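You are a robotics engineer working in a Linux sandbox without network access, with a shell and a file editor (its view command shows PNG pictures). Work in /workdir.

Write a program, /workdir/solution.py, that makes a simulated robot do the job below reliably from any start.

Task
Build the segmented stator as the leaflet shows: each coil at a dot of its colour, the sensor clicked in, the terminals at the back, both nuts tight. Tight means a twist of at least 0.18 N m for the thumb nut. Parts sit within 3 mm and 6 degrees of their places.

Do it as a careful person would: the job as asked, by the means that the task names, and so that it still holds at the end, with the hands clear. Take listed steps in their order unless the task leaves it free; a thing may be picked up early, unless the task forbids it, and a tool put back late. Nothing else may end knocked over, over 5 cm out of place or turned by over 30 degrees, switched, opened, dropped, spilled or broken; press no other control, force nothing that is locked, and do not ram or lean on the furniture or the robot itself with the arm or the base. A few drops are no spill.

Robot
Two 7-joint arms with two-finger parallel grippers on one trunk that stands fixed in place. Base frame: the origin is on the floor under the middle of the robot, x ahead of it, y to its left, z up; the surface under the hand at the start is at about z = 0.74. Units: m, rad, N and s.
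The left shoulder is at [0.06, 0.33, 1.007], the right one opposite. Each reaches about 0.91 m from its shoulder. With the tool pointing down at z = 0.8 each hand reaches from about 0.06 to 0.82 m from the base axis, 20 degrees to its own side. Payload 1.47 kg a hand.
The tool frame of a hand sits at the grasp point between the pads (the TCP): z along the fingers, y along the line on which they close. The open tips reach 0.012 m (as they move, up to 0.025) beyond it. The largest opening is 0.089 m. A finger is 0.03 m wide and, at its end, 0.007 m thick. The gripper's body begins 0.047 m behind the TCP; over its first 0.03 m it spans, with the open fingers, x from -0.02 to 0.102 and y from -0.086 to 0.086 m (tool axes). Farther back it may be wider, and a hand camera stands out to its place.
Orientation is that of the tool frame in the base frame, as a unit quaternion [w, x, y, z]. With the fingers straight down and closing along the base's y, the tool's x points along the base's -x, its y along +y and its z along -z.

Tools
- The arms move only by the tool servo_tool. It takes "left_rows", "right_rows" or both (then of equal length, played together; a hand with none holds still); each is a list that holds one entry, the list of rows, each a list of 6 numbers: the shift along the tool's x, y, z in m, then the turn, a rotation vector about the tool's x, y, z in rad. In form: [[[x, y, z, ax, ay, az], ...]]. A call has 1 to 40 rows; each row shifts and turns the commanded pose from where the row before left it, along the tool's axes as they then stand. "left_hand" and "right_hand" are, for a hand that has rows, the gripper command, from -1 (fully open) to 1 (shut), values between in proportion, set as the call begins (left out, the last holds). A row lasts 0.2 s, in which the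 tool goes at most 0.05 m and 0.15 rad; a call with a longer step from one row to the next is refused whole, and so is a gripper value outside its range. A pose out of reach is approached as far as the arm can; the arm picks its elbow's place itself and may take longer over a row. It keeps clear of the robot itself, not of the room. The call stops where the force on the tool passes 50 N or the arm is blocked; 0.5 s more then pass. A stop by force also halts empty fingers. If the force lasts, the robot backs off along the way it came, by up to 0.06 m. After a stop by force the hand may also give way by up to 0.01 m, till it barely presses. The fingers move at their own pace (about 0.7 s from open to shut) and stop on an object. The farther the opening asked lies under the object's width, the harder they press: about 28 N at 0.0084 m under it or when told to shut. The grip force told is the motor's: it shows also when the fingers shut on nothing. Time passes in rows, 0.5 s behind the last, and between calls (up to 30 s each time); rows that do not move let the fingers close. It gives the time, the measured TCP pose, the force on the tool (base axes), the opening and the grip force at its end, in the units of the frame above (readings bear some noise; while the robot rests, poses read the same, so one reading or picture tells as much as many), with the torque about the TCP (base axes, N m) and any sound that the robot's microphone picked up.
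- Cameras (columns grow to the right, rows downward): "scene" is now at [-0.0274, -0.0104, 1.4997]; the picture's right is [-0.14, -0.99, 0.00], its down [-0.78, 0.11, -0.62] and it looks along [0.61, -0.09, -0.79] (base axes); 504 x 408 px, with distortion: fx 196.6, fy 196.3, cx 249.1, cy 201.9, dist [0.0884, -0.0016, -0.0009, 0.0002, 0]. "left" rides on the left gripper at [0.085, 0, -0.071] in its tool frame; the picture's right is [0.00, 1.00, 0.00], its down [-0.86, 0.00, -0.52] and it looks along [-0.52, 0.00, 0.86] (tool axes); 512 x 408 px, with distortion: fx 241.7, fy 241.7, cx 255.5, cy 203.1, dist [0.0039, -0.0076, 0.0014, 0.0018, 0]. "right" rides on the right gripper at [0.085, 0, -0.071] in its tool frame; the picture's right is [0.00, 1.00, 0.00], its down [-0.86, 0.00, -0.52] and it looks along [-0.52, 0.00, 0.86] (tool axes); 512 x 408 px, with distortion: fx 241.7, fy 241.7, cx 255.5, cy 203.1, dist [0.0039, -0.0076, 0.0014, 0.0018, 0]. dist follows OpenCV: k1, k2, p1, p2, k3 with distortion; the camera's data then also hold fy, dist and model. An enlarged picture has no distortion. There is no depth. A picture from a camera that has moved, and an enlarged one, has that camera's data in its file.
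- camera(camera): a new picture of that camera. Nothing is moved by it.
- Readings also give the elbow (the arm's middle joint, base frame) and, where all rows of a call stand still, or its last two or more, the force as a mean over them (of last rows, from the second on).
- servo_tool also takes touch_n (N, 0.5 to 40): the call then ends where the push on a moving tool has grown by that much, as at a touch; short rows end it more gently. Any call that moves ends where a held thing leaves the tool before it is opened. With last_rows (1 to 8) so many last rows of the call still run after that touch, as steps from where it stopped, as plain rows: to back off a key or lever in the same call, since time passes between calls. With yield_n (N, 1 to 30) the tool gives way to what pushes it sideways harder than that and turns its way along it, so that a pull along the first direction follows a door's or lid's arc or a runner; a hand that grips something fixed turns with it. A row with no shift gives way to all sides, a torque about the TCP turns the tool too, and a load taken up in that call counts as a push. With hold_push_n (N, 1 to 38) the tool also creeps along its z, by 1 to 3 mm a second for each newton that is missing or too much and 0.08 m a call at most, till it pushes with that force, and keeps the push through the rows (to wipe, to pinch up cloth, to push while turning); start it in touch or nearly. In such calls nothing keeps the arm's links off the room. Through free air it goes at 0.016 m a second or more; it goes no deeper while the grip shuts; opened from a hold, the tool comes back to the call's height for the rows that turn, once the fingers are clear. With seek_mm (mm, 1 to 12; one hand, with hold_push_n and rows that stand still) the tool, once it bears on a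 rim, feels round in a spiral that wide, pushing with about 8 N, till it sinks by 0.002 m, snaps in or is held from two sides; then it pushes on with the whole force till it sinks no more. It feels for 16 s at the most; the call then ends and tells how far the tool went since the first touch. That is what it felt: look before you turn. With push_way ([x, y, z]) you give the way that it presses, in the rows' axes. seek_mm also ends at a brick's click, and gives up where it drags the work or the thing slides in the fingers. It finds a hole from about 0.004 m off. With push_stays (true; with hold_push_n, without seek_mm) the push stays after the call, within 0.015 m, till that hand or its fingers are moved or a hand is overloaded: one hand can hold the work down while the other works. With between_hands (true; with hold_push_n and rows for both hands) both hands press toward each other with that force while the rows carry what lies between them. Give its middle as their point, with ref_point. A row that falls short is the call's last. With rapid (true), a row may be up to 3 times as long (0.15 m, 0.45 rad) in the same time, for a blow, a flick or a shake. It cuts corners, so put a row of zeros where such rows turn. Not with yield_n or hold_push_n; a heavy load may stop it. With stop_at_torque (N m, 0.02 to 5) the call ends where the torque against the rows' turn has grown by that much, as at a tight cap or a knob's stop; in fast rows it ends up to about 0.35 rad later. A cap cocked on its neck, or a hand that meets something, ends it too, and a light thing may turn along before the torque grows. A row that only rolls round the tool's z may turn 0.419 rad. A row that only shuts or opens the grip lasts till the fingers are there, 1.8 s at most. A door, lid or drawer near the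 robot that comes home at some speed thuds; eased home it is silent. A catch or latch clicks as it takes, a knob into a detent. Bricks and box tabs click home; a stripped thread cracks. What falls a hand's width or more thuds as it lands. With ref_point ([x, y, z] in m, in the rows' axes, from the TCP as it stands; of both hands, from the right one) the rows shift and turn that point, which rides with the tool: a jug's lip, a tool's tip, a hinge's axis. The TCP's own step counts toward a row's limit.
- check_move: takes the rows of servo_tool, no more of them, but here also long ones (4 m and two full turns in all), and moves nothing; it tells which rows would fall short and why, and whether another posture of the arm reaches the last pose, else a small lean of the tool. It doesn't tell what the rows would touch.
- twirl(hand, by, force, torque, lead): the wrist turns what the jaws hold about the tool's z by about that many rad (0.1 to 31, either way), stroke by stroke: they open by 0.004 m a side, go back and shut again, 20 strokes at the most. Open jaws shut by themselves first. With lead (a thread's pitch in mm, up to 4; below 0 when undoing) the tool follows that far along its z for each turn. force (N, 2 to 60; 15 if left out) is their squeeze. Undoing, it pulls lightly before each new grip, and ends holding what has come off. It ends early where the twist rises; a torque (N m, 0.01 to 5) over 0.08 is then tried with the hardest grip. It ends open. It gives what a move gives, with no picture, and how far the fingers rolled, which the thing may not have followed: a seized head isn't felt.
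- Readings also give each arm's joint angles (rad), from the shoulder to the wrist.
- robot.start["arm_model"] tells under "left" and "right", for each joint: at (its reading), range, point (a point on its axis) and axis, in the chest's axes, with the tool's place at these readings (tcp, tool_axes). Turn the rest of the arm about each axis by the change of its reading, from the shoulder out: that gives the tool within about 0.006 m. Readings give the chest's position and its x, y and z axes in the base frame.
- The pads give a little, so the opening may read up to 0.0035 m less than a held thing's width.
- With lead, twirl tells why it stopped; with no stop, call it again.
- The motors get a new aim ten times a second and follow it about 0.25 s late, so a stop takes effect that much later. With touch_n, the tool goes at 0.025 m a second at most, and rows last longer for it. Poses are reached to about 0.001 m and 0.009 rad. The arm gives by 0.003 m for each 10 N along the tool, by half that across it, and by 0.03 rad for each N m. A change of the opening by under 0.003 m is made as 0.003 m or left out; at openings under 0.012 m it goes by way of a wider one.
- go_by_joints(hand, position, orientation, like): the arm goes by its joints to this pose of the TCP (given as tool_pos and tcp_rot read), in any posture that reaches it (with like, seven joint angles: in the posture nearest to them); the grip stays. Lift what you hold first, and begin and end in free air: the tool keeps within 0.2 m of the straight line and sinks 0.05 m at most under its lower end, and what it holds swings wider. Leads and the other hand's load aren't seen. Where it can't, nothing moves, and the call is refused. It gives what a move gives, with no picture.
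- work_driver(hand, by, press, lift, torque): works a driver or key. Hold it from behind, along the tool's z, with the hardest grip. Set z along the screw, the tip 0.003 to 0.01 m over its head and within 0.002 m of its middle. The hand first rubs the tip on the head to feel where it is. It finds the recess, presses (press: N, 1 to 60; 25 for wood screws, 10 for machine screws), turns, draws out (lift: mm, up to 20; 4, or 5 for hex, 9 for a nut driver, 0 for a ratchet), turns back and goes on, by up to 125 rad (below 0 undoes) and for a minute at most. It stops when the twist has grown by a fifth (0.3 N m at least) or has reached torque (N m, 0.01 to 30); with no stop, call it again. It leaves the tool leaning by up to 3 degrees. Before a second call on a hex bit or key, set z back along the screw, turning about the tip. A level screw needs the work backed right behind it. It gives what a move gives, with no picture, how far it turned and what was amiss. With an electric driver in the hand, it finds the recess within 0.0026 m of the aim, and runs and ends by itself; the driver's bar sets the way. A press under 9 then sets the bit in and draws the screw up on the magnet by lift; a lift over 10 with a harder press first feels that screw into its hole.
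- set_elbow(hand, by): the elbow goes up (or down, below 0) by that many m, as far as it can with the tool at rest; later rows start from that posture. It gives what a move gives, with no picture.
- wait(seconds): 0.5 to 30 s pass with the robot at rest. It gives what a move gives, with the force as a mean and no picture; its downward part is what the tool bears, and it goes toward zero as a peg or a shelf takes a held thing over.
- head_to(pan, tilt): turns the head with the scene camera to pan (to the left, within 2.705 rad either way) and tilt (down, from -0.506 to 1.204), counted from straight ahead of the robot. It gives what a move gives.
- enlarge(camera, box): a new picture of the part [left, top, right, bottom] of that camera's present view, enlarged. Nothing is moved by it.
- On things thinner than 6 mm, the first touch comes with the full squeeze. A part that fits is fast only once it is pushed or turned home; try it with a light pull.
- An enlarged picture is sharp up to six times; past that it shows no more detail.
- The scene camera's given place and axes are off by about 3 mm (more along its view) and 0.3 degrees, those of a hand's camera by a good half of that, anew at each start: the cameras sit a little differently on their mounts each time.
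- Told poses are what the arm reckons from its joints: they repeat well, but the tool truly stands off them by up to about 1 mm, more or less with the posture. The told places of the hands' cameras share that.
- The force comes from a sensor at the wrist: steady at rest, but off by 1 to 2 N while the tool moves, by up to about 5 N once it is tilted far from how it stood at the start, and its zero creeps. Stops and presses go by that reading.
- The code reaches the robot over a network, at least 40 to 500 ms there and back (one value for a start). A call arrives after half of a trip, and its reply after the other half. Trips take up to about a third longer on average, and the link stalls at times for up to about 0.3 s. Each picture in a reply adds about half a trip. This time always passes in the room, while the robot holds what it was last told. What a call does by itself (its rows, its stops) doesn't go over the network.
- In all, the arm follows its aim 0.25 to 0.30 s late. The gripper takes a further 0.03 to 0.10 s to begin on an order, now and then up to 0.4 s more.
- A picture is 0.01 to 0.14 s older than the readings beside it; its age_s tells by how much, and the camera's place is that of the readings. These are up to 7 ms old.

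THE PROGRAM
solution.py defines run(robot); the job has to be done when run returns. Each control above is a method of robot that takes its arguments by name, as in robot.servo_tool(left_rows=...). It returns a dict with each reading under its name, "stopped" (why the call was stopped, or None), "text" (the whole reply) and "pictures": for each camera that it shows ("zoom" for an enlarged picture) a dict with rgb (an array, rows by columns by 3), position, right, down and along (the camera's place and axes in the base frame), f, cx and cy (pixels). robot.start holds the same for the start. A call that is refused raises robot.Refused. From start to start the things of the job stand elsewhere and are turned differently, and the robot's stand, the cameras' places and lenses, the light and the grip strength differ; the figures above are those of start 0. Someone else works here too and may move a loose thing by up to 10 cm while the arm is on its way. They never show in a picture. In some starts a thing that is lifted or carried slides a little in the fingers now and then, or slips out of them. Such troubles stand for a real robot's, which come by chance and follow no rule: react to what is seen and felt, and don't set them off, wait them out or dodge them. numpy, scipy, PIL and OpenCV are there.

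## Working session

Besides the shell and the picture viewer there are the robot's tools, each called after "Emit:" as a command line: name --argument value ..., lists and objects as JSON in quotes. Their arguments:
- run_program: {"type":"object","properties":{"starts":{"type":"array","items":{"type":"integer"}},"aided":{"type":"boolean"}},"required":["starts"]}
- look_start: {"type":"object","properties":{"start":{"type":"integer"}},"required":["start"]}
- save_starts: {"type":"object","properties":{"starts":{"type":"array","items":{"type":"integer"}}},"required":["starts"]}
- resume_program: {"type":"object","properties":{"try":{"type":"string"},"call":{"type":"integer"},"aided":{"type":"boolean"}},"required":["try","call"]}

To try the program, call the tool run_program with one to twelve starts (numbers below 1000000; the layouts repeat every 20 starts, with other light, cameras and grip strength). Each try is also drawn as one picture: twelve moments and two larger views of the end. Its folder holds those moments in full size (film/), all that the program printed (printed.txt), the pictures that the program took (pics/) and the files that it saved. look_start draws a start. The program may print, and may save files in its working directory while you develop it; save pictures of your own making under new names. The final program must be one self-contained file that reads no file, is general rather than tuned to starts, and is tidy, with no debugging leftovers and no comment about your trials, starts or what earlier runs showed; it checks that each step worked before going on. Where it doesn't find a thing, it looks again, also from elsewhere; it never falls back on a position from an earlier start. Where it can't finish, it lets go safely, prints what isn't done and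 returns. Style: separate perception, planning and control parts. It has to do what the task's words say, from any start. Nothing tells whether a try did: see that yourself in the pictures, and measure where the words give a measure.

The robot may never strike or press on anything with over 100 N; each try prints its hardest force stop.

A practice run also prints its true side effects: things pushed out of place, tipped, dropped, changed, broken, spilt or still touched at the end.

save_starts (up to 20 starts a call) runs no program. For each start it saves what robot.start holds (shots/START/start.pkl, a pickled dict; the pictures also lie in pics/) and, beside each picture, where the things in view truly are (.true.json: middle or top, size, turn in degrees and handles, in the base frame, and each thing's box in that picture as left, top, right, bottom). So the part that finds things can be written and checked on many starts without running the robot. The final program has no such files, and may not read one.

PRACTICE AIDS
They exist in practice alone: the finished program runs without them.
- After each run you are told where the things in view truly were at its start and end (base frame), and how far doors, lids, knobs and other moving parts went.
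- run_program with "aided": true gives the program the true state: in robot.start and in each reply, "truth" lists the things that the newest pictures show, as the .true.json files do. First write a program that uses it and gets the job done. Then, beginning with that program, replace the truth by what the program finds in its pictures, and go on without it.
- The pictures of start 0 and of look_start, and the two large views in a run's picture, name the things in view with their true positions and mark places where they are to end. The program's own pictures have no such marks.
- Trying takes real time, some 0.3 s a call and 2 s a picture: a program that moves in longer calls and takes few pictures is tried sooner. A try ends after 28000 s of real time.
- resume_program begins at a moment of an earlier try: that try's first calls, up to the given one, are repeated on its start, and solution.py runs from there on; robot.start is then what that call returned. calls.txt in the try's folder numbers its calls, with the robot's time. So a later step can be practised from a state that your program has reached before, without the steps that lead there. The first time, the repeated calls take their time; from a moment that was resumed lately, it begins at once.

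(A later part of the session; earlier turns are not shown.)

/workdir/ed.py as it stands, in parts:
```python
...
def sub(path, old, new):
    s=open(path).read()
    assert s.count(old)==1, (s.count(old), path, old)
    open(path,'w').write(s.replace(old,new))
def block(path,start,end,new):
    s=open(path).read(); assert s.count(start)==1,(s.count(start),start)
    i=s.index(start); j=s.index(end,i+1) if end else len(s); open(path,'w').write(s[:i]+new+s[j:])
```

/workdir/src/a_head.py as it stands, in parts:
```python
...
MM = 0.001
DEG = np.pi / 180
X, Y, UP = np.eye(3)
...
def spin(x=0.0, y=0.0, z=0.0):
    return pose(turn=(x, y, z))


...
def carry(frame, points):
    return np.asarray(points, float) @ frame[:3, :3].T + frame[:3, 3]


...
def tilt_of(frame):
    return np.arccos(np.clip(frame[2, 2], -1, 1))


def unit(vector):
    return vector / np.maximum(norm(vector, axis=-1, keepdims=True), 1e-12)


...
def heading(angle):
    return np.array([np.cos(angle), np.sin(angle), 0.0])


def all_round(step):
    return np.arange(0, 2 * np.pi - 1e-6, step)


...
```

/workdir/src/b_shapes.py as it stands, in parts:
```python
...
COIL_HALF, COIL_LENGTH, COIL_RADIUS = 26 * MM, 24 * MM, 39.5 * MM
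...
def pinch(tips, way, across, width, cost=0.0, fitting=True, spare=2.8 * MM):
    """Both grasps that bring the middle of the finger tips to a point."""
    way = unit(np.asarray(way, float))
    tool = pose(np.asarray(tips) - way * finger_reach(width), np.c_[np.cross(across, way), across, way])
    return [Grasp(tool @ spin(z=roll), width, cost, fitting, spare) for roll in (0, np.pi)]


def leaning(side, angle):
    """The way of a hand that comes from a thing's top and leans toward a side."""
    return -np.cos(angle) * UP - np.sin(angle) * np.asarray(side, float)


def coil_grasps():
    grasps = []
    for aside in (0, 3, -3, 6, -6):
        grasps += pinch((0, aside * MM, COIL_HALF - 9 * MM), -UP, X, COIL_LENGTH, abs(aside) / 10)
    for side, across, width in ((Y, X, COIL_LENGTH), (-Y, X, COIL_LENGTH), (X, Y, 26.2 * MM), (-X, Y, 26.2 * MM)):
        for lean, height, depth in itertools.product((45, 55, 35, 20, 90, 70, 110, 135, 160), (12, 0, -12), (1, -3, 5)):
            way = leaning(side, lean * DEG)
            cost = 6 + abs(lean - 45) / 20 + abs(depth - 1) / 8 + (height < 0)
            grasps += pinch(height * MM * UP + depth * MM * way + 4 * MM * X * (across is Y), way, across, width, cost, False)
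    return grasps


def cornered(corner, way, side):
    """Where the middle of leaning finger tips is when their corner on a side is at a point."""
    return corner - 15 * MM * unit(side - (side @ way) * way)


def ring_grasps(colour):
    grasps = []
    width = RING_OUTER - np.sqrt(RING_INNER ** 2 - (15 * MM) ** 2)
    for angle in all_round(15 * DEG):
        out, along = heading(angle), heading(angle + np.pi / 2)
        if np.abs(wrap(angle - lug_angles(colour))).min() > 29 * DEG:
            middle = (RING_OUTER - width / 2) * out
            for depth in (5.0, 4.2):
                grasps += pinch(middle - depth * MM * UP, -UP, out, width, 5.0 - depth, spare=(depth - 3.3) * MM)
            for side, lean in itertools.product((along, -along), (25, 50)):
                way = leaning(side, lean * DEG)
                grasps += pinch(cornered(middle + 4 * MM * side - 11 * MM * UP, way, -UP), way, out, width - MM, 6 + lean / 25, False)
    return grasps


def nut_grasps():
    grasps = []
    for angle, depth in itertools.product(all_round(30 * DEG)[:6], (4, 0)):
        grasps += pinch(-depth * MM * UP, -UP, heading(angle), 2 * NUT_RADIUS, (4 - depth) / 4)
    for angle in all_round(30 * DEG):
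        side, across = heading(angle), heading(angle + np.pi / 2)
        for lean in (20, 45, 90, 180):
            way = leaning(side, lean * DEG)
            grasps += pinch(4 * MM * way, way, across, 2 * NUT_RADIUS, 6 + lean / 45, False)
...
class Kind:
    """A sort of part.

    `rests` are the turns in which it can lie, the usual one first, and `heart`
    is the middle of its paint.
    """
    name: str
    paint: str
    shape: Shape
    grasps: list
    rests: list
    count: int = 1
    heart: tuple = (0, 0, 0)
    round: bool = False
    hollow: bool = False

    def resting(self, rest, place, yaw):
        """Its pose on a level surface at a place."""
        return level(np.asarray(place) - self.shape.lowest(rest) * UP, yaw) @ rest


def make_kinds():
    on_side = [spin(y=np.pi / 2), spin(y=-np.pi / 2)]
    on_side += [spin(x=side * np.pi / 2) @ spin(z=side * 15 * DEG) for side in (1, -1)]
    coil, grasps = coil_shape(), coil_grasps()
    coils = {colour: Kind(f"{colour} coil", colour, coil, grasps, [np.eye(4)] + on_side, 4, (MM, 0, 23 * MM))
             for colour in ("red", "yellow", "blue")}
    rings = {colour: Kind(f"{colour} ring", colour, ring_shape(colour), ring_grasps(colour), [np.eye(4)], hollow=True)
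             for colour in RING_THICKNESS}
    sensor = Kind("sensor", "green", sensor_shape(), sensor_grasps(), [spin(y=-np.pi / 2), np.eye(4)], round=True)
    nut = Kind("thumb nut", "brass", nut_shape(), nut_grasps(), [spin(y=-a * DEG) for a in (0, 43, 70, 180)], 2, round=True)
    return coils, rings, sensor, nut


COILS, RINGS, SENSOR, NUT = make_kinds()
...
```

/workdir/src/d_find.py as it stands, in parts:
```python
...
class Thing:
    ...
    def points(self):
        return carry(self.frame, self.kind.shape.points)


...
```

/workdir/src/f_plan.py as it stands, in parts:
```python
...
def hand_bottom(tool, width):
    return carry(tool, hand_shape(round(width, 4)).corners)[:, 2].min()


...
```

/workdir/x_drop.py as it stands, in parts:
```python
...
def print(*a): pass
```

```bash
cd /workdir && cat src/e_kin.py src/g_ctrl.py devtail.py x_drop.py off.py t8.py sm.py ed.py
```

```text
# =============================================================================
# Planning: reach, room for the hand, grasps and places to put things down
# =============================================================================

class Kinematics:
    """One arm's joints, from the model that the robot gives at the start."""

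    def __init__(self, start, name):
        model = start["arm_model"][name]
        chest = pose(start["chest position"], np.array(start["chest axes"], float).T)
        self.rest = np.array(model["at"])
        self.low, self.high = np.array(model["range"]).T
        self.points = carry(chest, model["point"])
        self.axes = unit(np.array(model["axis"]) @ chest[:3, :3].T)
        axes = Rotation.from_matrix(np.array(model["tool_axes"]).T).as_matrix()
        self.tool = chest @ pose(model["tcp"], axes)
        self.shoulder = self.points[0]

    def chain(self, joints):
        """The tool's pose, and each joint's point and axis."""
        frame, points, axes = np.eye(4), [], []
        for point, axis, change in zip(self.points, self.axes, joints - self.rest):
            points.append(carry(frame, point))
            axes.append(frame[:3, :3] @ axis)
            turn = cv2.Rodrigues(axis * change)[0]
            frame = frame @ pose(point - turn @ point, turn)
        return frame @ self.tool, np.array(points), np.array(axes)

    def solve(self, target):
        """Joints for a pose with the elbow up, or None if it is out of reach."""
        offset = target[:3, 3] - 0.2 * target[:3, 2] - self.shoulder
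        if norm(offset) > 0.78:
            return None
        azimuth = np.arctan2(offset[1], offset[0]) * self.axes[0, 2]
        joints = np.array([azimuth, 0.2, 0.0, 1.9, 0.0, 1.0, 0.0])
        roll = (inv(self.chain(joints)[0]) @ target)
        joints[6] = yaw_of(roll) * np.sign(self.axes[6] @ self.tool[:3, 2])
        free = [0, 1, 3, 4, 5, 6]
        for _ in range(40):
            tool, points, axes = self.chain(joints)
            error = np.r_[target[:3, 3] - tool[:3, 3], 0.3 * turn_of(target @ inv(tool))]
            if norm(error) < 2e-4:
                break
            jacobian = np.c_[np.cross(axes, tool[:3, 3] - points), 0.3 * axes].T[:, free]
            step = np.linalg.solve(jacobian.T @ jacobian + 2e-5 * np.eye(6), jacobian.T @ error)
            joints[free] += step * min(1.0, 0.5 / np.abs(step).max())
        else:
            return None
        joints[6] = wrap(joints[6])
        return joints if self.leeway(joints) > 0.03 else None

    def leeway(self, joints):
        """How far the joints are from their stops, and the elbow from being stretched."""
        return min((joints - self.low).min(), (self.high - joints).min(), (joints[3] - 0.3) / 3)

    def stretched(self, target):
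        return norm(target[:3, 3] - 0.3 * target[:3, 2] - self.shoulder) > 0.715

    def reaches(self, *targets, leeway=0.15):
        return all(joints is not None and self.leeway(joints) > leeway for joints in map(self.solve, targets))

    @staticmethod
    def nearest_yaws(tool):
        """Yaws for a hand that points down, from that of a pose outward."""
        yaw = np.arctan2(-tool[0, 1], tool[1, 1])
        return yaw + np.array(sorted(np.arange(-150, 181, 30), key=abs)) * DEG

    def way_between(self, start, end):
        """Poses along a swing of the joints between two poses, at an evenly changing height."""
        first, last = self.solve(start), self.solve(end)
        if first is None or last is None:
            return [end]
        length = max(norm(end[:3, 3] - start[:3, 3]) / 0.032, np.abs(last - first)[[0, 4, 5, 6]].max() / 0.12)
        count = int(length) + 2
        steps = np.minimum(1, np.minimum(np.arange(1, count + 1), np.arange(count, 0, -1)) / 2)
        poses = []
        for share in (np.cumsum(steps) / steps.sum())[:-1]:
            frame = self.chain(first + share * (last - first))[0]
            frame[2, 3] = start[2, 3] + share * (end[2, 3] - start[2, 3])
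            poses.append(frame)
        return poses + [end]


# =============================================================================
# Control: the link to the robot, and the moves and the camera of one arm
# =============================================================================

WIDE_OPEN = 0.0888
# How far the arm is sent past a touch for each newton of push.
GIVE = 0.85 * MM


class Link:
    """Calls the robot and keeps its newest readings and the sounds that it hears."""

    def __init__(self, robot):
        self.robot = robot
        self.reading = dict(robot.start)
        self.heard = []

    def call(self, control, **arguments):
        try:
            reply = getattr(self.robot, control)(**arguments)
        except self.robot.Refused as refusal:
            raise Trouble(f"{control} was refused: {refusal}") from None
        self.reading.update(reply)
        self.heard += [line for line in reply["text"].splitlines() if line.startswith("heard")]
        return reply


class Arm:
    """`aim` is the pose last commanded, from which the robot counts its rows."""

    def __init__(self, link, name):
        self.link, self.name = link, name
        self.kinematics = Kinematics(link.reading, name)
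        self.lens = link.reading["pictures"][name]
        self.mount = inv(self.pose) @ camera_pose(self.lens)
        self.correction, self.gains = np.eye(4), np.ones(3)
        self.housing = None
        self.aim = self.pose
        self.held = None

    def read(self, what):
        return np.array(self.link.reading[f"{self.name}_{what}"], float)

    @property
    def pose(self):
        return pose(self.read("tool_pos"), Rotation.from_quat(np.roll(self.read("tcp_rot"), -1)).as_matrix())

    @property
    def width(self):
        return float(np.clip(self.read("width"), 0, WIDE_OPEN))

    @property
    def grips(self):
        """Whether the thing that the hand took still keeps the fingers apart."""
        return self.width > 0.6 * self.held.width

    def is_at(self, target, slack):
        return norm(self.pose[:3, 3] - target[:3, 3]) < slack and norm(turn_of(inv(self.pose) @ target)) < 10 * slack

    def rows_to(self, target, step):
        change = inv(self.aim) @ target
        turn = turn_of(change)
        count = int(max(1, np.ceil(norm(change[:3, 3]) / step), np.ceil(norm(turn) / 0.145)))
        rows = [np.r_[change[:3, 3] @ spin(*(turn * i / count))[:3, :3], turn] / count for i in range(count)]
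        self.aim = target
        return [row.tolist() for row in rows]

    def move(self, *targets, step=0.03, width=None, rest=0, **options):
        """Goes straight from pose to pose, and gives why it stopped short, or None."""
        rows = [row for target in targets for row in self.rows_to(target, step)] + [[0.0] * 6] * rest
        if width is not None:
            options[f"{self.name}_hand"] = float(np.clip(1 - 2 * width / WIDE_OPEN, -1, 1))
        for first in range(0, len(rows), 40):
            reply = self.link.call("servo_tool", **{f"{self.name}_rows": [rows[first:first + 40]]}, **options)
            if reply["stopped"]:
                self.aim = self.pose
            if self.held and not self.grips:
                raise Trouble(f"the {self.held.kind.name} has left the fingers")
            if reply["stopped"]:
                return reply["stopped"]
        return None

    def go(self, *targets, **options):
        """A move that has to arrive."""
        stopped = self.move(*targets, **options)
        if stopped:
            raise Trouble(f"the {self.name} hand was stopped: {stopped}")

    def set_fingers(self, width):
        self.move(width=width, rest=1)

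    def feel(self, target, force, by=()):
        """Goes slowly toward a pose, by way of others, until something pushes back, and gives the height that is left."""
        self.move(*by, target, step=4 * MM, touch_n=force)
        return self.pose[2, 3] - target[2, 3]

    def swing(self, target, width=None):
        """Goes through free air, rolling the wrist the way that it can."""
        self.go(*self.kinematics.way_between(self.aim, target), step=0.048, width=width)
        if not self.is_at(target, 1.5 * MM):
            log("late", (self.pose - target)[:3, 3] / MM)
            self.go(rest=2)
            log("then", (self.pose - target)[:3, 3] / MM)
        if not self.is_at(target, 5 * MM):
            self.aim = self.pose
            raise Trouble(f"the {self.name} hand did not get to {target[:3, 3].round(3)}")

    def repose(self, target):
        """Goes by the joints, ending with the elbow up, and tells whether the robot found a way."""
        quaternion = np.roll(Rotation.from_matrix(target[:3, :3]).as_quat(), 1)
        try:
            reply = self.link.call("go_by_joints", hand=self.name, position=target[:3, 3].tolist(),
                                   orientation=quaternion.tolist(), like=self.kinematics.solve(target).tolist())
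        except Trouble:
            return False
        self.aim = self.pose if reply["stopped"] else target
        return not reply["stopped"]

    def twirl(self, angle, torque):
        """Screws down what is between the fingers, and tells whether the twist rose to the torque."""
        reply = self.link.call("twirl", hand=self.name, by=float(np.clip(angle, 0.1, 31)), torque=torque, lead=THREAD_PITCH / MM)
        self.aim, self.held = self.pose, None
        log("twirl", angle, self.pose, reply["stopped"], " ".join(reply["text"].split("head pan")[1].splitlines()[1:3]))
        return "rose to the torque" in (reply["stopped"] or "")

    def look(self, points=None, margin=0.0):
        """An enlarged picture that takes in some points, or all that the camera sees."""
        middle = np.array([self.lens["cx"], self.lens["cy"]])
        limit = np.array(self.lens["rgb"].shape[1::-1]) - 4
        low, high = np.array([4, 4]), limit
        if points is not None:
            local = carry(inv(self.pose @ self.mount), points)
            depth = np.maximum(local[:, 2:], 0.03)
            pixels, spare = middle + self.lens["f"] * local[:, :2] / depth, self.lens["f"] * margin / depth
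            low, high = np.clip((pixels - spare).min(axis=0), 4, limit), np.clip((pixels + spare).max(axis=0), 4, limit)
            half = np.minimum(max(45, *((high - low) / (2, 1.6))) * np.array([1, 0.8]), (limit - 4) / 2)
            centre = np.clip((low + high) / 2, 4 + half, limit - half)
            low, high = centre - half, centre + half
        reply = self.link.call("enlarge", camera=self.name, box=[int(round(side)) for side in (*low, *high)])
        return View(reply["pictures"]["zoom"], self.mount, self.width, self.correction, self.gains)


# ---- DEV ONLY
ALL_KINDS = [*RINGS.values(), *COILS.values(), SENSOR, NUT]
import pickle as _pickle, os as _os, time as _time
_LOG=open('log.txt','a') if '/runs/' in _os.getcwd() else None
_STATE={'clock':0,'views':0,'calls':0}
def _fmt(x):
    if isinstance(x,np.ndarray) and x.shape==(4,4): return '<%s y%.1f t%.1f>'%((x[:3,3]*1000).round(1).tolist(),yaw_of(x)/DEG,tilt_of(x)/DEG)
    if isinstance(x,np.ndarray): return str(x.astype(float).round(4 if x.size==3 and np.abs(x).max()<1 and x[-1]>0.7 else 2).tolist())
    if isinstance(x,(float,np.floating)): return '%.4f'%x if 0.7<x<0.9 else '%.2f'%x
    return str(x)
def log(*a):
    if a[0]=='TROUBLE' and _LOG: save_state(_STATE['b'],'t%d'%_STATE['calls'],False)
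    if a[0]=='STEP':
        _STATE['b']=a[2]
        if _LOG: save_state(a[2],a[1].replace(' ','_'))
        return
    line='[%.0f c%d v%d] '%(_STATE['clock'],_STATE['calls'],_STATE['views']-1)+' '.join(_fmt(x) for x in a)
    if _LOG: _LOG.write(line+'\n'); _LOG.flush()
    else: print(line)
_call=Link.call
def _logged_call(self,control,**kw):
    try: r=_call(self,control,**kw)
    finally: _STATE['calls']+=1
    _STATE['clock']=r.get('clock',_STATE['clock'])
    if control=='enlarge': _STATE['pic']=r['pictures']['zoom']
    if _LOG:
        with open('texts.txt','a') as f: f.write('== c%d %s %s\n%s\n'%(_STATE['calls'],control,{k:(v if 'rows' not in k else len(v[0])) for k,v in kw.items()},r['text']))
    return r
Link.call=_logged_call
_look=Arm.look
def _logged_look(self,*a,**kw):
    v=_look(self,*a,**kw)
    if _LOG:
        h=self.held
        _pickle.dump(dict(pic=_STATE['pic'],mount=self.mount,width=self.width,correction=self.correction,gains=self.gains,arm=self.name,housing=self.housing,held=h and (h.kind.name,h.in_tool,h.width)),open('v%d.pkl'%_STATE['views'],'wb'))
    _STATE['views']+=1
    return v
Arm.look=_logged_look
def save_state(b,name,say=True):
    be=b.bench
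    _pickle.dump(dict(calls=_STATE['calls'],arm=b.arm.name,arms={n:dict(correction=a.correction,gains=a.gains,housing=a.housing,aim=a.aim,mount=a.mount,lens={k:v for k,v in a.lens.items()},kin=dict(a.kinematics.__dict__)) for n,a in b.arms.items()},
        housing=be.housing,dots=be.dots,seated=[(k.name,f) for k,f in be.seated],things=[(t.kind.name,t.frame,t.support) for t in be.things],vacated=[(t.kind.name,t.frame,t.support) for t in be.vacated],post=be.post,nuts=b.nuts,bare=be.bare),open('state_%s.pkl'%name,'wb'))
    if say: log('STATE',name)
def load_state(robot,path):
    d=_pickle.load(open(path,'rb')); K={k.name:k for k in ALL_KINDS}
    b=Builder.__new__(Builder); b.link=Link(robot); b.arms={}
    for n,x in d['arms'].items():
        a=Arm.__new__(Arm); a.link=b.link; a.name=n; a.held=None; k=Kinematics.__new__(Kinematics); k.__dict__.update(x.pop('kin')); a.kinematics=k; a.__dict__.update(x); b.arms[n]=a
    be=b.bench=Bench(); be.housing=d['housing']; be.dots=d['dots']; be.seated=[(K[n],f) for n,f in d['seated']]; be.things=[Thing(K[n],f,s) for n,f,s in d['things']]; be.post=d['post']; be.vacated=[Thing(K[n],f,s) for n,f,s in d.get('vacated',[])]; be.bare=d['bare']
    b.planner=Planner(be,{n:a.kinematics for n,a in b.arms.items()}); b.arm=b.arms[d['arm']]; b.lost_at=None; b.nuts=d.get('nuts',{}); _STATE['calls']=d['calls']
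    return b
_rng=np.random.default_rng(int(abs(hash(_os.getcwd()))%1e6))
P_DROP={'coil':0.45,'ring':0.8,'sensor':0.9,'nut':0.8}
_put=Builder.put; _dropped=set()
def _put_drop(self,seat):
    arm=self.arm; held=arm.held; key=len(self.bench.seated)
    if seat.final and key not in _dropped:
        _dropped.add(key)
        if _rng.random()<P_DROP[held.kind.name.split()[-1]]:
            frame,_=self.placing(seat)
            poses=arm.kinematics.way_between(arm.aim,self.cruising(frame@inv(held.in_tool),held.width))
            k=int(_rng.integers(0,len(poses)))
            poses[k]=poses[k]@spin(*(_rng.normal(size=3)*0.07))
            arm.go(*poses[:k+1],step=0.048)
            log('DROP',held.kind.name,k,len(poses),arm.pose@held.in_tool)
            arm.move(*poses[k+1:k+3],step=0.048,width=held.width+0.02,rest=1)
            arm.set_fingers(0)
    return _put(self,seat)
Builder.put=_put_drop
def run(robot):
    b=Builder(robot); failed=[]
    b.prepare()
    for n,f in b.steps():
        log('STEP',n,b)
        try: f()
        except Trouble as t:
            log('FAILED',t); failed.append(n)
            if 'ring' in n or len(failed)>2: break
    b.stand_back(); _print('failed:',failed)
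_print=print
def print(*a): pass
from dev import *
class FakeRobot:
    start=pickle.load(open('/workdir/shots/0/start.pkl','rb'))
    class Refused(Exception): pass
def ST(run,name):
    return load_state(FakeRobot,sorted(glob.glob('/workdir/runs/*%s'%run))[-1]+'/state_%s.pkl'%name)
from off import *
def pl(b,kind,seat):
    t=time.time()
    try:
        th,p=b.choose(kind,seat); print(th.kind.name,fmt(th.frame),p.arm,round(p.grasp.cost,1),round(p.cost,1),p.seat.final,fmt(p.seat.frames[0]),len(p.seat.frames),'tool tilt',round(180-tilt_of(th.frame@p.grasp.tool)/DEG),round(time.time()-t,1),'s')
    except Trouble as e: print(e,time.time()-t)
def coil_seat(b,slot): return b.seat(spin(z=SLOT_ANGLES[slot]) @ shift(COIL_RADIUS, 0, SLOT_FLOOR + COIL_HALF), entry=2 * COIL_HALF, drop=11 * MM)()
if __name__=='__main__':
    b=ST('021_start100','yellow_coil_in_slot_1'); pl(b,COILS['yellow'],coil_seat(b,0))
    b=ST('021_start110','yellow_coil_in_slot_12'); be=b.bench; k=COILS['yellow']
    be.loose(k)[0].frame=pose((0.5318,0.059,0.7559),Rotation.from_matrix([[-0.0272,0.585,0.8106],[-0.048,0.8092,-0.5856],[-0.9985,-0.0549,0.0061]]).as_matrix())
    pl(b,k,coil_seat(b,11))
    b=ST('021_start117','red_ring'); be=b.bench; k=RINGS['red']
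    vs=[RV('021_start117',i) for i in (73,74,75,76)]
    t=time.time(); x=find_leaning_ring(vs,k,np.array([0.57,-0.12,be.table_z]),0.17,80*DEG); print(show(x),time.time()-t)
    be.take(be.loose(k)[0]); be.things.append(x)
    top=RING_TOPS['red']; pl(b,k,b.seat(shift(z=top), [0.], entry=STUD_TOP - top + 5*MM, drop=3 * MM)())
    sheet([draw(v,[(x.kind.shape,x.frame)],2.0,crop=330) for v in vs],4)
import sys,re,glob,numpy as np
for run in sys.argv[1:]:
  for d in sorted(glob.glob('/workdir/runs/%s*'%run)):
    try: L=open(d+'/log.txt').read().splitlines()
    except FileNotFoundError: continue
    print('==',d.split('/')[-1],L[-1][:22]); step=''; nputs=0; out=[]
    for l in L:
        h,_,t=l.partition('] '); w=t.split()
        if not w or not h.startswith('['): continue
        n=[float(x) for x in re.findall(r'-?\d+\.?\d*',t)]
        if w[0]=='STATE':
            if nputs>1: print('  ',step,'puts',nputs)
            step=w[1]; nputs=0
        elif w[0]=='put': nputs+=1
        elif w[0] in('TROUBLE','found','DROP','FAILED'): print('  ',h+']',step,t[:150])
        elif w[0]=='cal' and n[-1]!=None and float(re.search(r'\] (\S+) \[\d+,',t).group(1))>0.3: print('  ',t[:200])
        elif w[0]=='held' and (n[0]<0.55 or max(map(abs,n[1:4]))>2.2 or max(map(abs,n[4:7]))>2.5): print('  ',h+']',step,t.split(' [')[0],n[1:8])
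        elif w[0]=='seen' and float(t.split('> ')[1].split()[0])<0.62: print('  ',h+']',step,t[:110])
        elif w[0]=='seated' and (n[0]<0.55 or max(map(abs,n[1:4]))>2): print('  ',h+']',t[:110])
        elif w[0]=='press' and abs(n[0])>0.9: print('  ',h+']',step,t[:60])
        elif w[0]=='nut': out.append(t[4:])
    if nputs>1: print('  ',step,'puts',nputs)
    if out: print('   nuts:',' | '.join(out))
    T=open(d+'/texts.txt').read(); print('   heard:',re.findall(r'heard: (.*)',T))
A,B,C,D,E,F,G,H=['/workdir/src/'+n+'.py' for n in 'a_head b_shapes c_view d_find e_kin f_plan g_ctrl h_job'.split()]
def sub(path, old, new):
    s=open(path).read()
    assert s.count(old)==1, (s.count(old), path, old)
    open(path,'w').write(s.replace(old,new))
def block(path,start,end,new):
    s=open(path).read(); assert s.count(start)==1,(s.count(start),start)
    i=s.index(start); j=s.index(end,i+1) if end else len(s); open(path,'w').write(s[:i]+new+s[j:])
```

```bash
cd /workdir && nproc && cp -r src src_022 && cat dev.py vv.py && ls runs | tail -15 && grep -h -B1 -A3 "left the fingers" runs/0[12]*/log.txt | grep -v "^--" | grep -A3 -B1 TROUBLE | head -0; for d in runs/01* runs/020* runs/021*; do grep -B1 "left the fingers" $d/log.txt 2>/dev/null | cut -c1-90 | sed "s|^|$d |"; done | head -30
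```

```text
2
import glob,pickle,time,json,sys
exec(''.join(open(f).read() for f in sorted(glob.glob('/workdir/src/*.py'))+['/workdir/devtail.py']))
np.set_printoptions(precision=4, suppress=True, linewidth=170)
_s=pickle.load(open('/workdir/shots/0/start.pkl','rb'))
MOUNT0=inv(pose(_s['right_tool_pos'],DOWN[:3,:3]))@camera_pose(_s['pictures']['right'])
eR=np.load('/workdir/my/eR.npy'); eL=np.load('/workdir/my/eL.npy')
CR=pose(eR[5:8],eR[8:11]); CL=pose(eL[5:8],eL[8:11]); H0=level(eR[:3],eR[3])
KINDS={k.name:k for k in ALL_KINDS}
def V(p,c=np.eye(4),w=0.0888,g=1.0):
    if isinstance(p,str): p=pickle.load(open('/workdir/runs/'+p+'.pkl','rb'))
    return View(p,MOUNT0,w,c,g)
def RV(run,i):
    d=pickle.load(open(sorted(glob.glob('/workdir/runs/*%s'%run))[-1]+'/v%d.pkl'%i,'rb'))
    v=View(d['pic'],d['mount'],d['width'],d['correction'],d['gains']); v.d=d; return v
def draw(v,items=(),scale=1.0,crop=None,creases=False,text=None):
    """items: (shape,frame) or point arrays"""
    im=cv2.resize(np.clip(v.rgb[...,::-1],0,255).astype(np.uint8),None,fx=scale,fy=scale,interpolation=cv2.INTER_CUBIC)
    allp=[]
    for it in items:
        px=outline(v,it[0],it[1],creases)[1] if isinstance(it,tuple) else v.project(np.atleast_2d(it))
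        for u in px: cv2.circle(im,tuple(np.round(((u+0.5)*scale-0.5)*16).astype(int).tolist()),8,(0,255,0),-1,cv2.LINE_AA,4)
        allp.append(px)
    if crop:
        c=((np.vstack(allp).min(0)+np.vstack(allp).max(0))/2+0.5)*scale if len(allp) and len(np.vstack(allp)) else np.array(im.shape[1::-1])/2
        im=cv2.getRectSubPix(im,(crop,crop),tuple(np.round(c).tolist()))
    if text is not None: cv2.putText(im,str(text),(4,16),0,0.55,(255,0,255),2)
    return im
def sheet(ims,cols,name='/workdir/my/a.png'):
    h=max(i.shape[0] for i in ims); w=max(i.shape[1] for i in ims)
    ims=[cv2.copyMakeBorder(i,0,h-i.shape[0],0,w-i.shape[1],0) for i in ims]
    while len(ims)%cols: ims.append(ims[0]*0)
    cv2.imwrite(name,np.vstack([np.hstack(ims[i:i+cols]) for i in range(0,len(ims),cols)]))
def show(f): return _fmt(f.frame), round(float(f.support),2)
fmt=_fmt
from dev import *
run=sys.argv[1]; cols=int(sys.argv[2]); sc=float(sys.argv[3])
sheet([draw(RV(run,int(i)),(),sc,text=i) for i in sys.argv[4:]],cols)
015_start9
016_start9
017_start9
018_start9
019_start9
020_start4
020_start9
021_start100
021_start105
021_start110
021_start117
022_start100
022_start105
022_start110
022_start117
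runs/020_start9 [497 c292 v59] grip sensor left 1.00 1.42 left 0.7049 width 14.00 [0.1, -0.8, 0.3] [0.86, 
runs/020_start9 [499 c293 v59] TROUBLE the sensor has left the fingers
runs/020_start9 --
runs/020_start9 [705 c413 v85] grip grey ring right 0.00 0.12 left 0.91 width 20.00 [-0.6, 1.1, 0.2] [0.8,
runs/020_start9 [706 c414 v85] TROUBLE the grey ring has left the fingers
runs/021_start110 [380 c222 v48] grip yellow coil left 0.00 0.00 left -0.62 width 23.90 [0.1, 0.1, 0.2] [0.2
runs/021_start110 [384 c224 v48] TROUBLE the yellow coil has left the fingers
runs/021_start117 [684 c393 v72] grip red ring right 0.00 0.12 left -0.10 width 20.00 [-0.5, -0.2, -0.2] [-0
runs/021_start117 [690 c395 v72] TROUBLE the red ring has left the fingers
```

View /workdir/start0/pics/000_scene.png

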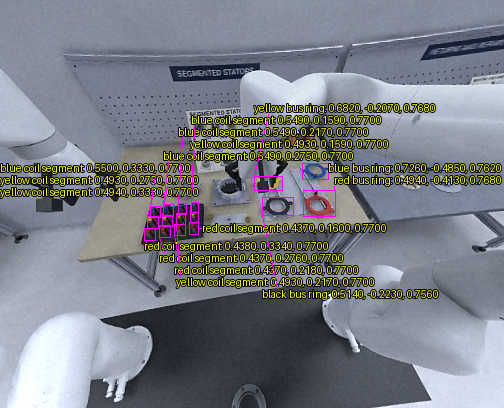

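```bash
cd /workdir && cat > /tmp/e1.py <<'EOF'
import sys; sys.path.insert(0,'/workdir')
from ed import *
block(B,'def coil_grasps():','def ring_grasps(colour):','''def cornered(corner, way, side):
    """Where the middle of leaning finger tips is when their corner on a side is at a point."""
    return corner - 15 * MM * unit(np.round(side - (side @ way) * way, 9))


def coil_grasps():
    """From the top to fit it, from a flank to stand it up, end to end to roll it over, and by the flanks for want of room."""
    grasps = []
    for aside in (0, 3, -3, 6, -6):
        grasps += pinch((0, aside * MM, COIL_HALF - 9 * MM), -UP, X, COIL_LENGTH, abs(aside) / 10)
    for flank, (twist, depth) in itertools.product((1, -1), FLANK):
        across, side = heading(-flank * twist * DEG), flank * heading((90 - flank * twist) * DEG)
        for lean, height in itertools.product((45, 55, 35, 20, 70, 90, 110, 125, 135, 160), (4, 15, -8)):
            way = leaning(side, lean * DEG)
            cost = 5 + abs(lean % 90 - 45) / 30 * (lean != 90) + abs(height - 2) / 15 + (depth < 3)
            grasps += pinch(cornered((height * UP - depth * side) * MM, way, -side), way, across, COIL_LENGTH, cost, False, 1.5 * MM)
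    for angle, depth, aside in itertools.product(all_round(15 * DEG) + 7.5 * DEG, (7, 2, -2.5), (0, 5, -5)):
        way = heading(angle)
        grasps += pinch((depth * way + aside * np.cross(UP, way)) * MM, way, UP, 2 * COIL_HALF, 6 + (7 - depth) / 6 + abs(aside) / 8, False)
    for way, tips, width in ((X, 10.5, 26), (X, 4, 20.5), (X, -3, 16), (-X, -2, 26)):
        for lean, height in itertools.product((90, 70, 110), (0, 10, -10)):
            tilted = leaning(-way, lean * DEG)
            corner = (tips * X + height * UP) * MM
            grasps += pinch(cornered(corner, tilted, way), tilted, Y, width * MM, 10 + abs(lean - 90) / 10 + abs(height) / 10, False)
    return grasps


''')
sub(B,'def coil_grasps():','FLANK = ((8, 5.4), (0, 2.2))\n\n\ndef coil_grasps():')
sub(B,'''    on_side = [spin(y=np.pi / 2), spin(y=-np.pi / 2)]
    on_side += [spin(x=side * np.pi / 2) @ spin(z=side * 15 * DEG) for side in (1, -1)]
''','''    on_side = [spin(x=side * np.pi / 2) @ spin(z=side * 16.3 * DEG) for side in (1, -1)] + [spin(y=np.pi / 2)]
''')
sub(B,'''    `rests` are the turns in which it can lie, the usual one first, and `heart`
    is the middle of its paint.''','''    `rests` are the turns in which it can lie, from the handiest one on, and
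    `heart` is the middle of its paint.''')
EOF
python /tmp/e1.py && cat > t9.py <<'EOF'
from dev import *
k=COILS['red']
print(len(k.grasps))
for r in k.rests:
    p=carry(r,k.shape.points); lo=p[:,2].min(); q=k.shape.points[p[:,2]<lo+0.15*MM]
    print(np.unique((q[:,:2]*1000).round(1),axis=0).tolist()[:8],lo)
    f=k.resting(r,(0,0,0),0)
    ok=[g for g in k.grasps if (f@g.tool)[2,2]<-0.5 and min(hand_bottom(f@g.tool,g.width),hand_bottom(f@g.tool,g.width+0.01))>0.6*MM]
    print(len(ok))
    for j,r2 in enumerate(k.rests):
        f2=k.resting(r2,(0,0,0),0)
        ok2=[g for g in ok if (f2@g.tool)[2,2]<-0.5 and hand_bottom(f2@g.tool,g.width+0.005)>0.6*MM]
        print('  to',j,len(ok2),[(round(g.cost,1),round(g.width*1000),round(180-tilt_of(f@g.tool)/DEG),round(180-tilt_of(f2@g.tool)/DEG)) for g in sorted(ok2,key=lambda g:g.cost)[:12:2]])
EOF
python t9.py
```

```text
754
[[-11.2, -5.9], [-11.2, -2.9], [-11.2, 0.0], [-11.2, 3.0], [-11.2, 5.9], [-9.8, -1.2], [-9.8, 1.2], [5.2, -10.9]] -0.026000000000000002
82
  to 0 82 [(0.0, 24, 0, 0), (0.3, 24, 0, 0), (0.3, 24, 0, 0), (0.6, 24, 0, 0), (0.6, 24, 0, 0), (5.1, 24, 45, 45)]
  to 1 18 [(5.1, 24, 45, 46), (5.5, 24, 55, 36), (5.9, 24, 45, 46), (6.0, 24, 35, 55), (6.1, 24, 45, 47), (6.2, 24, 35, 55)]
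  to 2 18 [(5.1, 24, 45, 46), (5.5, 24, 55, 36), (5.9, 24, 45, 46), (6.0, 24, 35, 55), (6.1, 24, 45, 47), (6.2, 24, 35, 55)]
  to 3 0 []
[[5.0, -11.7], [5.4, -11.8], [5.8, -11.9], [6.2, -12.0], [6.3, -12.0], [6.6, -12.1], [6.7, -12.2], [7.0, -12.2]] -0.009840421706951789
161
  to 0 18 [(5.1, 24, 46, 45), (5.5, 24, 36, 55), (5.9, 24, 46, 45), (6.0, 24, 55, 35), (6.1, 24, 47, 45), (6.2, 24, 55, 35)]
  to 1 161 [(5.1, 24, 46, 46), (5.1, 24, 8, 8), (5.1, 24, 46, 46), (5.5, 24, 36, 36), (5.5, 24, 55, 55), (5.5, 24, 36, 36)]
  to 2 0 []
  to 3 0 []
[[5.0, 11.7], [5.4, 11.8], [5.8, 11.9], [6.2, 12.0], [6.3, 12.0], [6.6, 12.1], [6.7, 12.2], [7.0, 12.2]] -0.009840421706951789
161
  to 0 18 [(5.1, 24, 46, 45), (5.5, 24, 36, 55), (5.9, 24, 46, 45), (6.0, 24, 55, 35), (6.1, 24, 47, 45), (6.2, 24, 55, 35)]
  to 1 0 []
  to 2 161 [(5.1, 24, 46, 46), (5.1, 24, 8, 8), (5.1, 24, 46, 46), (5.5, 24, 36, 36), (5.5, 24, 55, 55), (5.5, 24, 36, 36)]
  to 3 0 []
[[11.9, -2.2], [11.9, -2.0], [11.9, -1.6], [11.9, -1.5], [11.9, -1.0], [11.9, 1.0], [11.9, 1.5], [11.9, 1.6]] -0.012000000000000002
144
  to 0 0 []
  to 1 0 []
  to 2 0 []
  to 3 144 [(6.0, 52, 8, 8), (6.0, 52, 8, 8), (6.6, 52, 8, 8), (6.6, 52, 8, 8), (6.6, 52, 22, 22), (6.6, 52, 23, 23)]
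```

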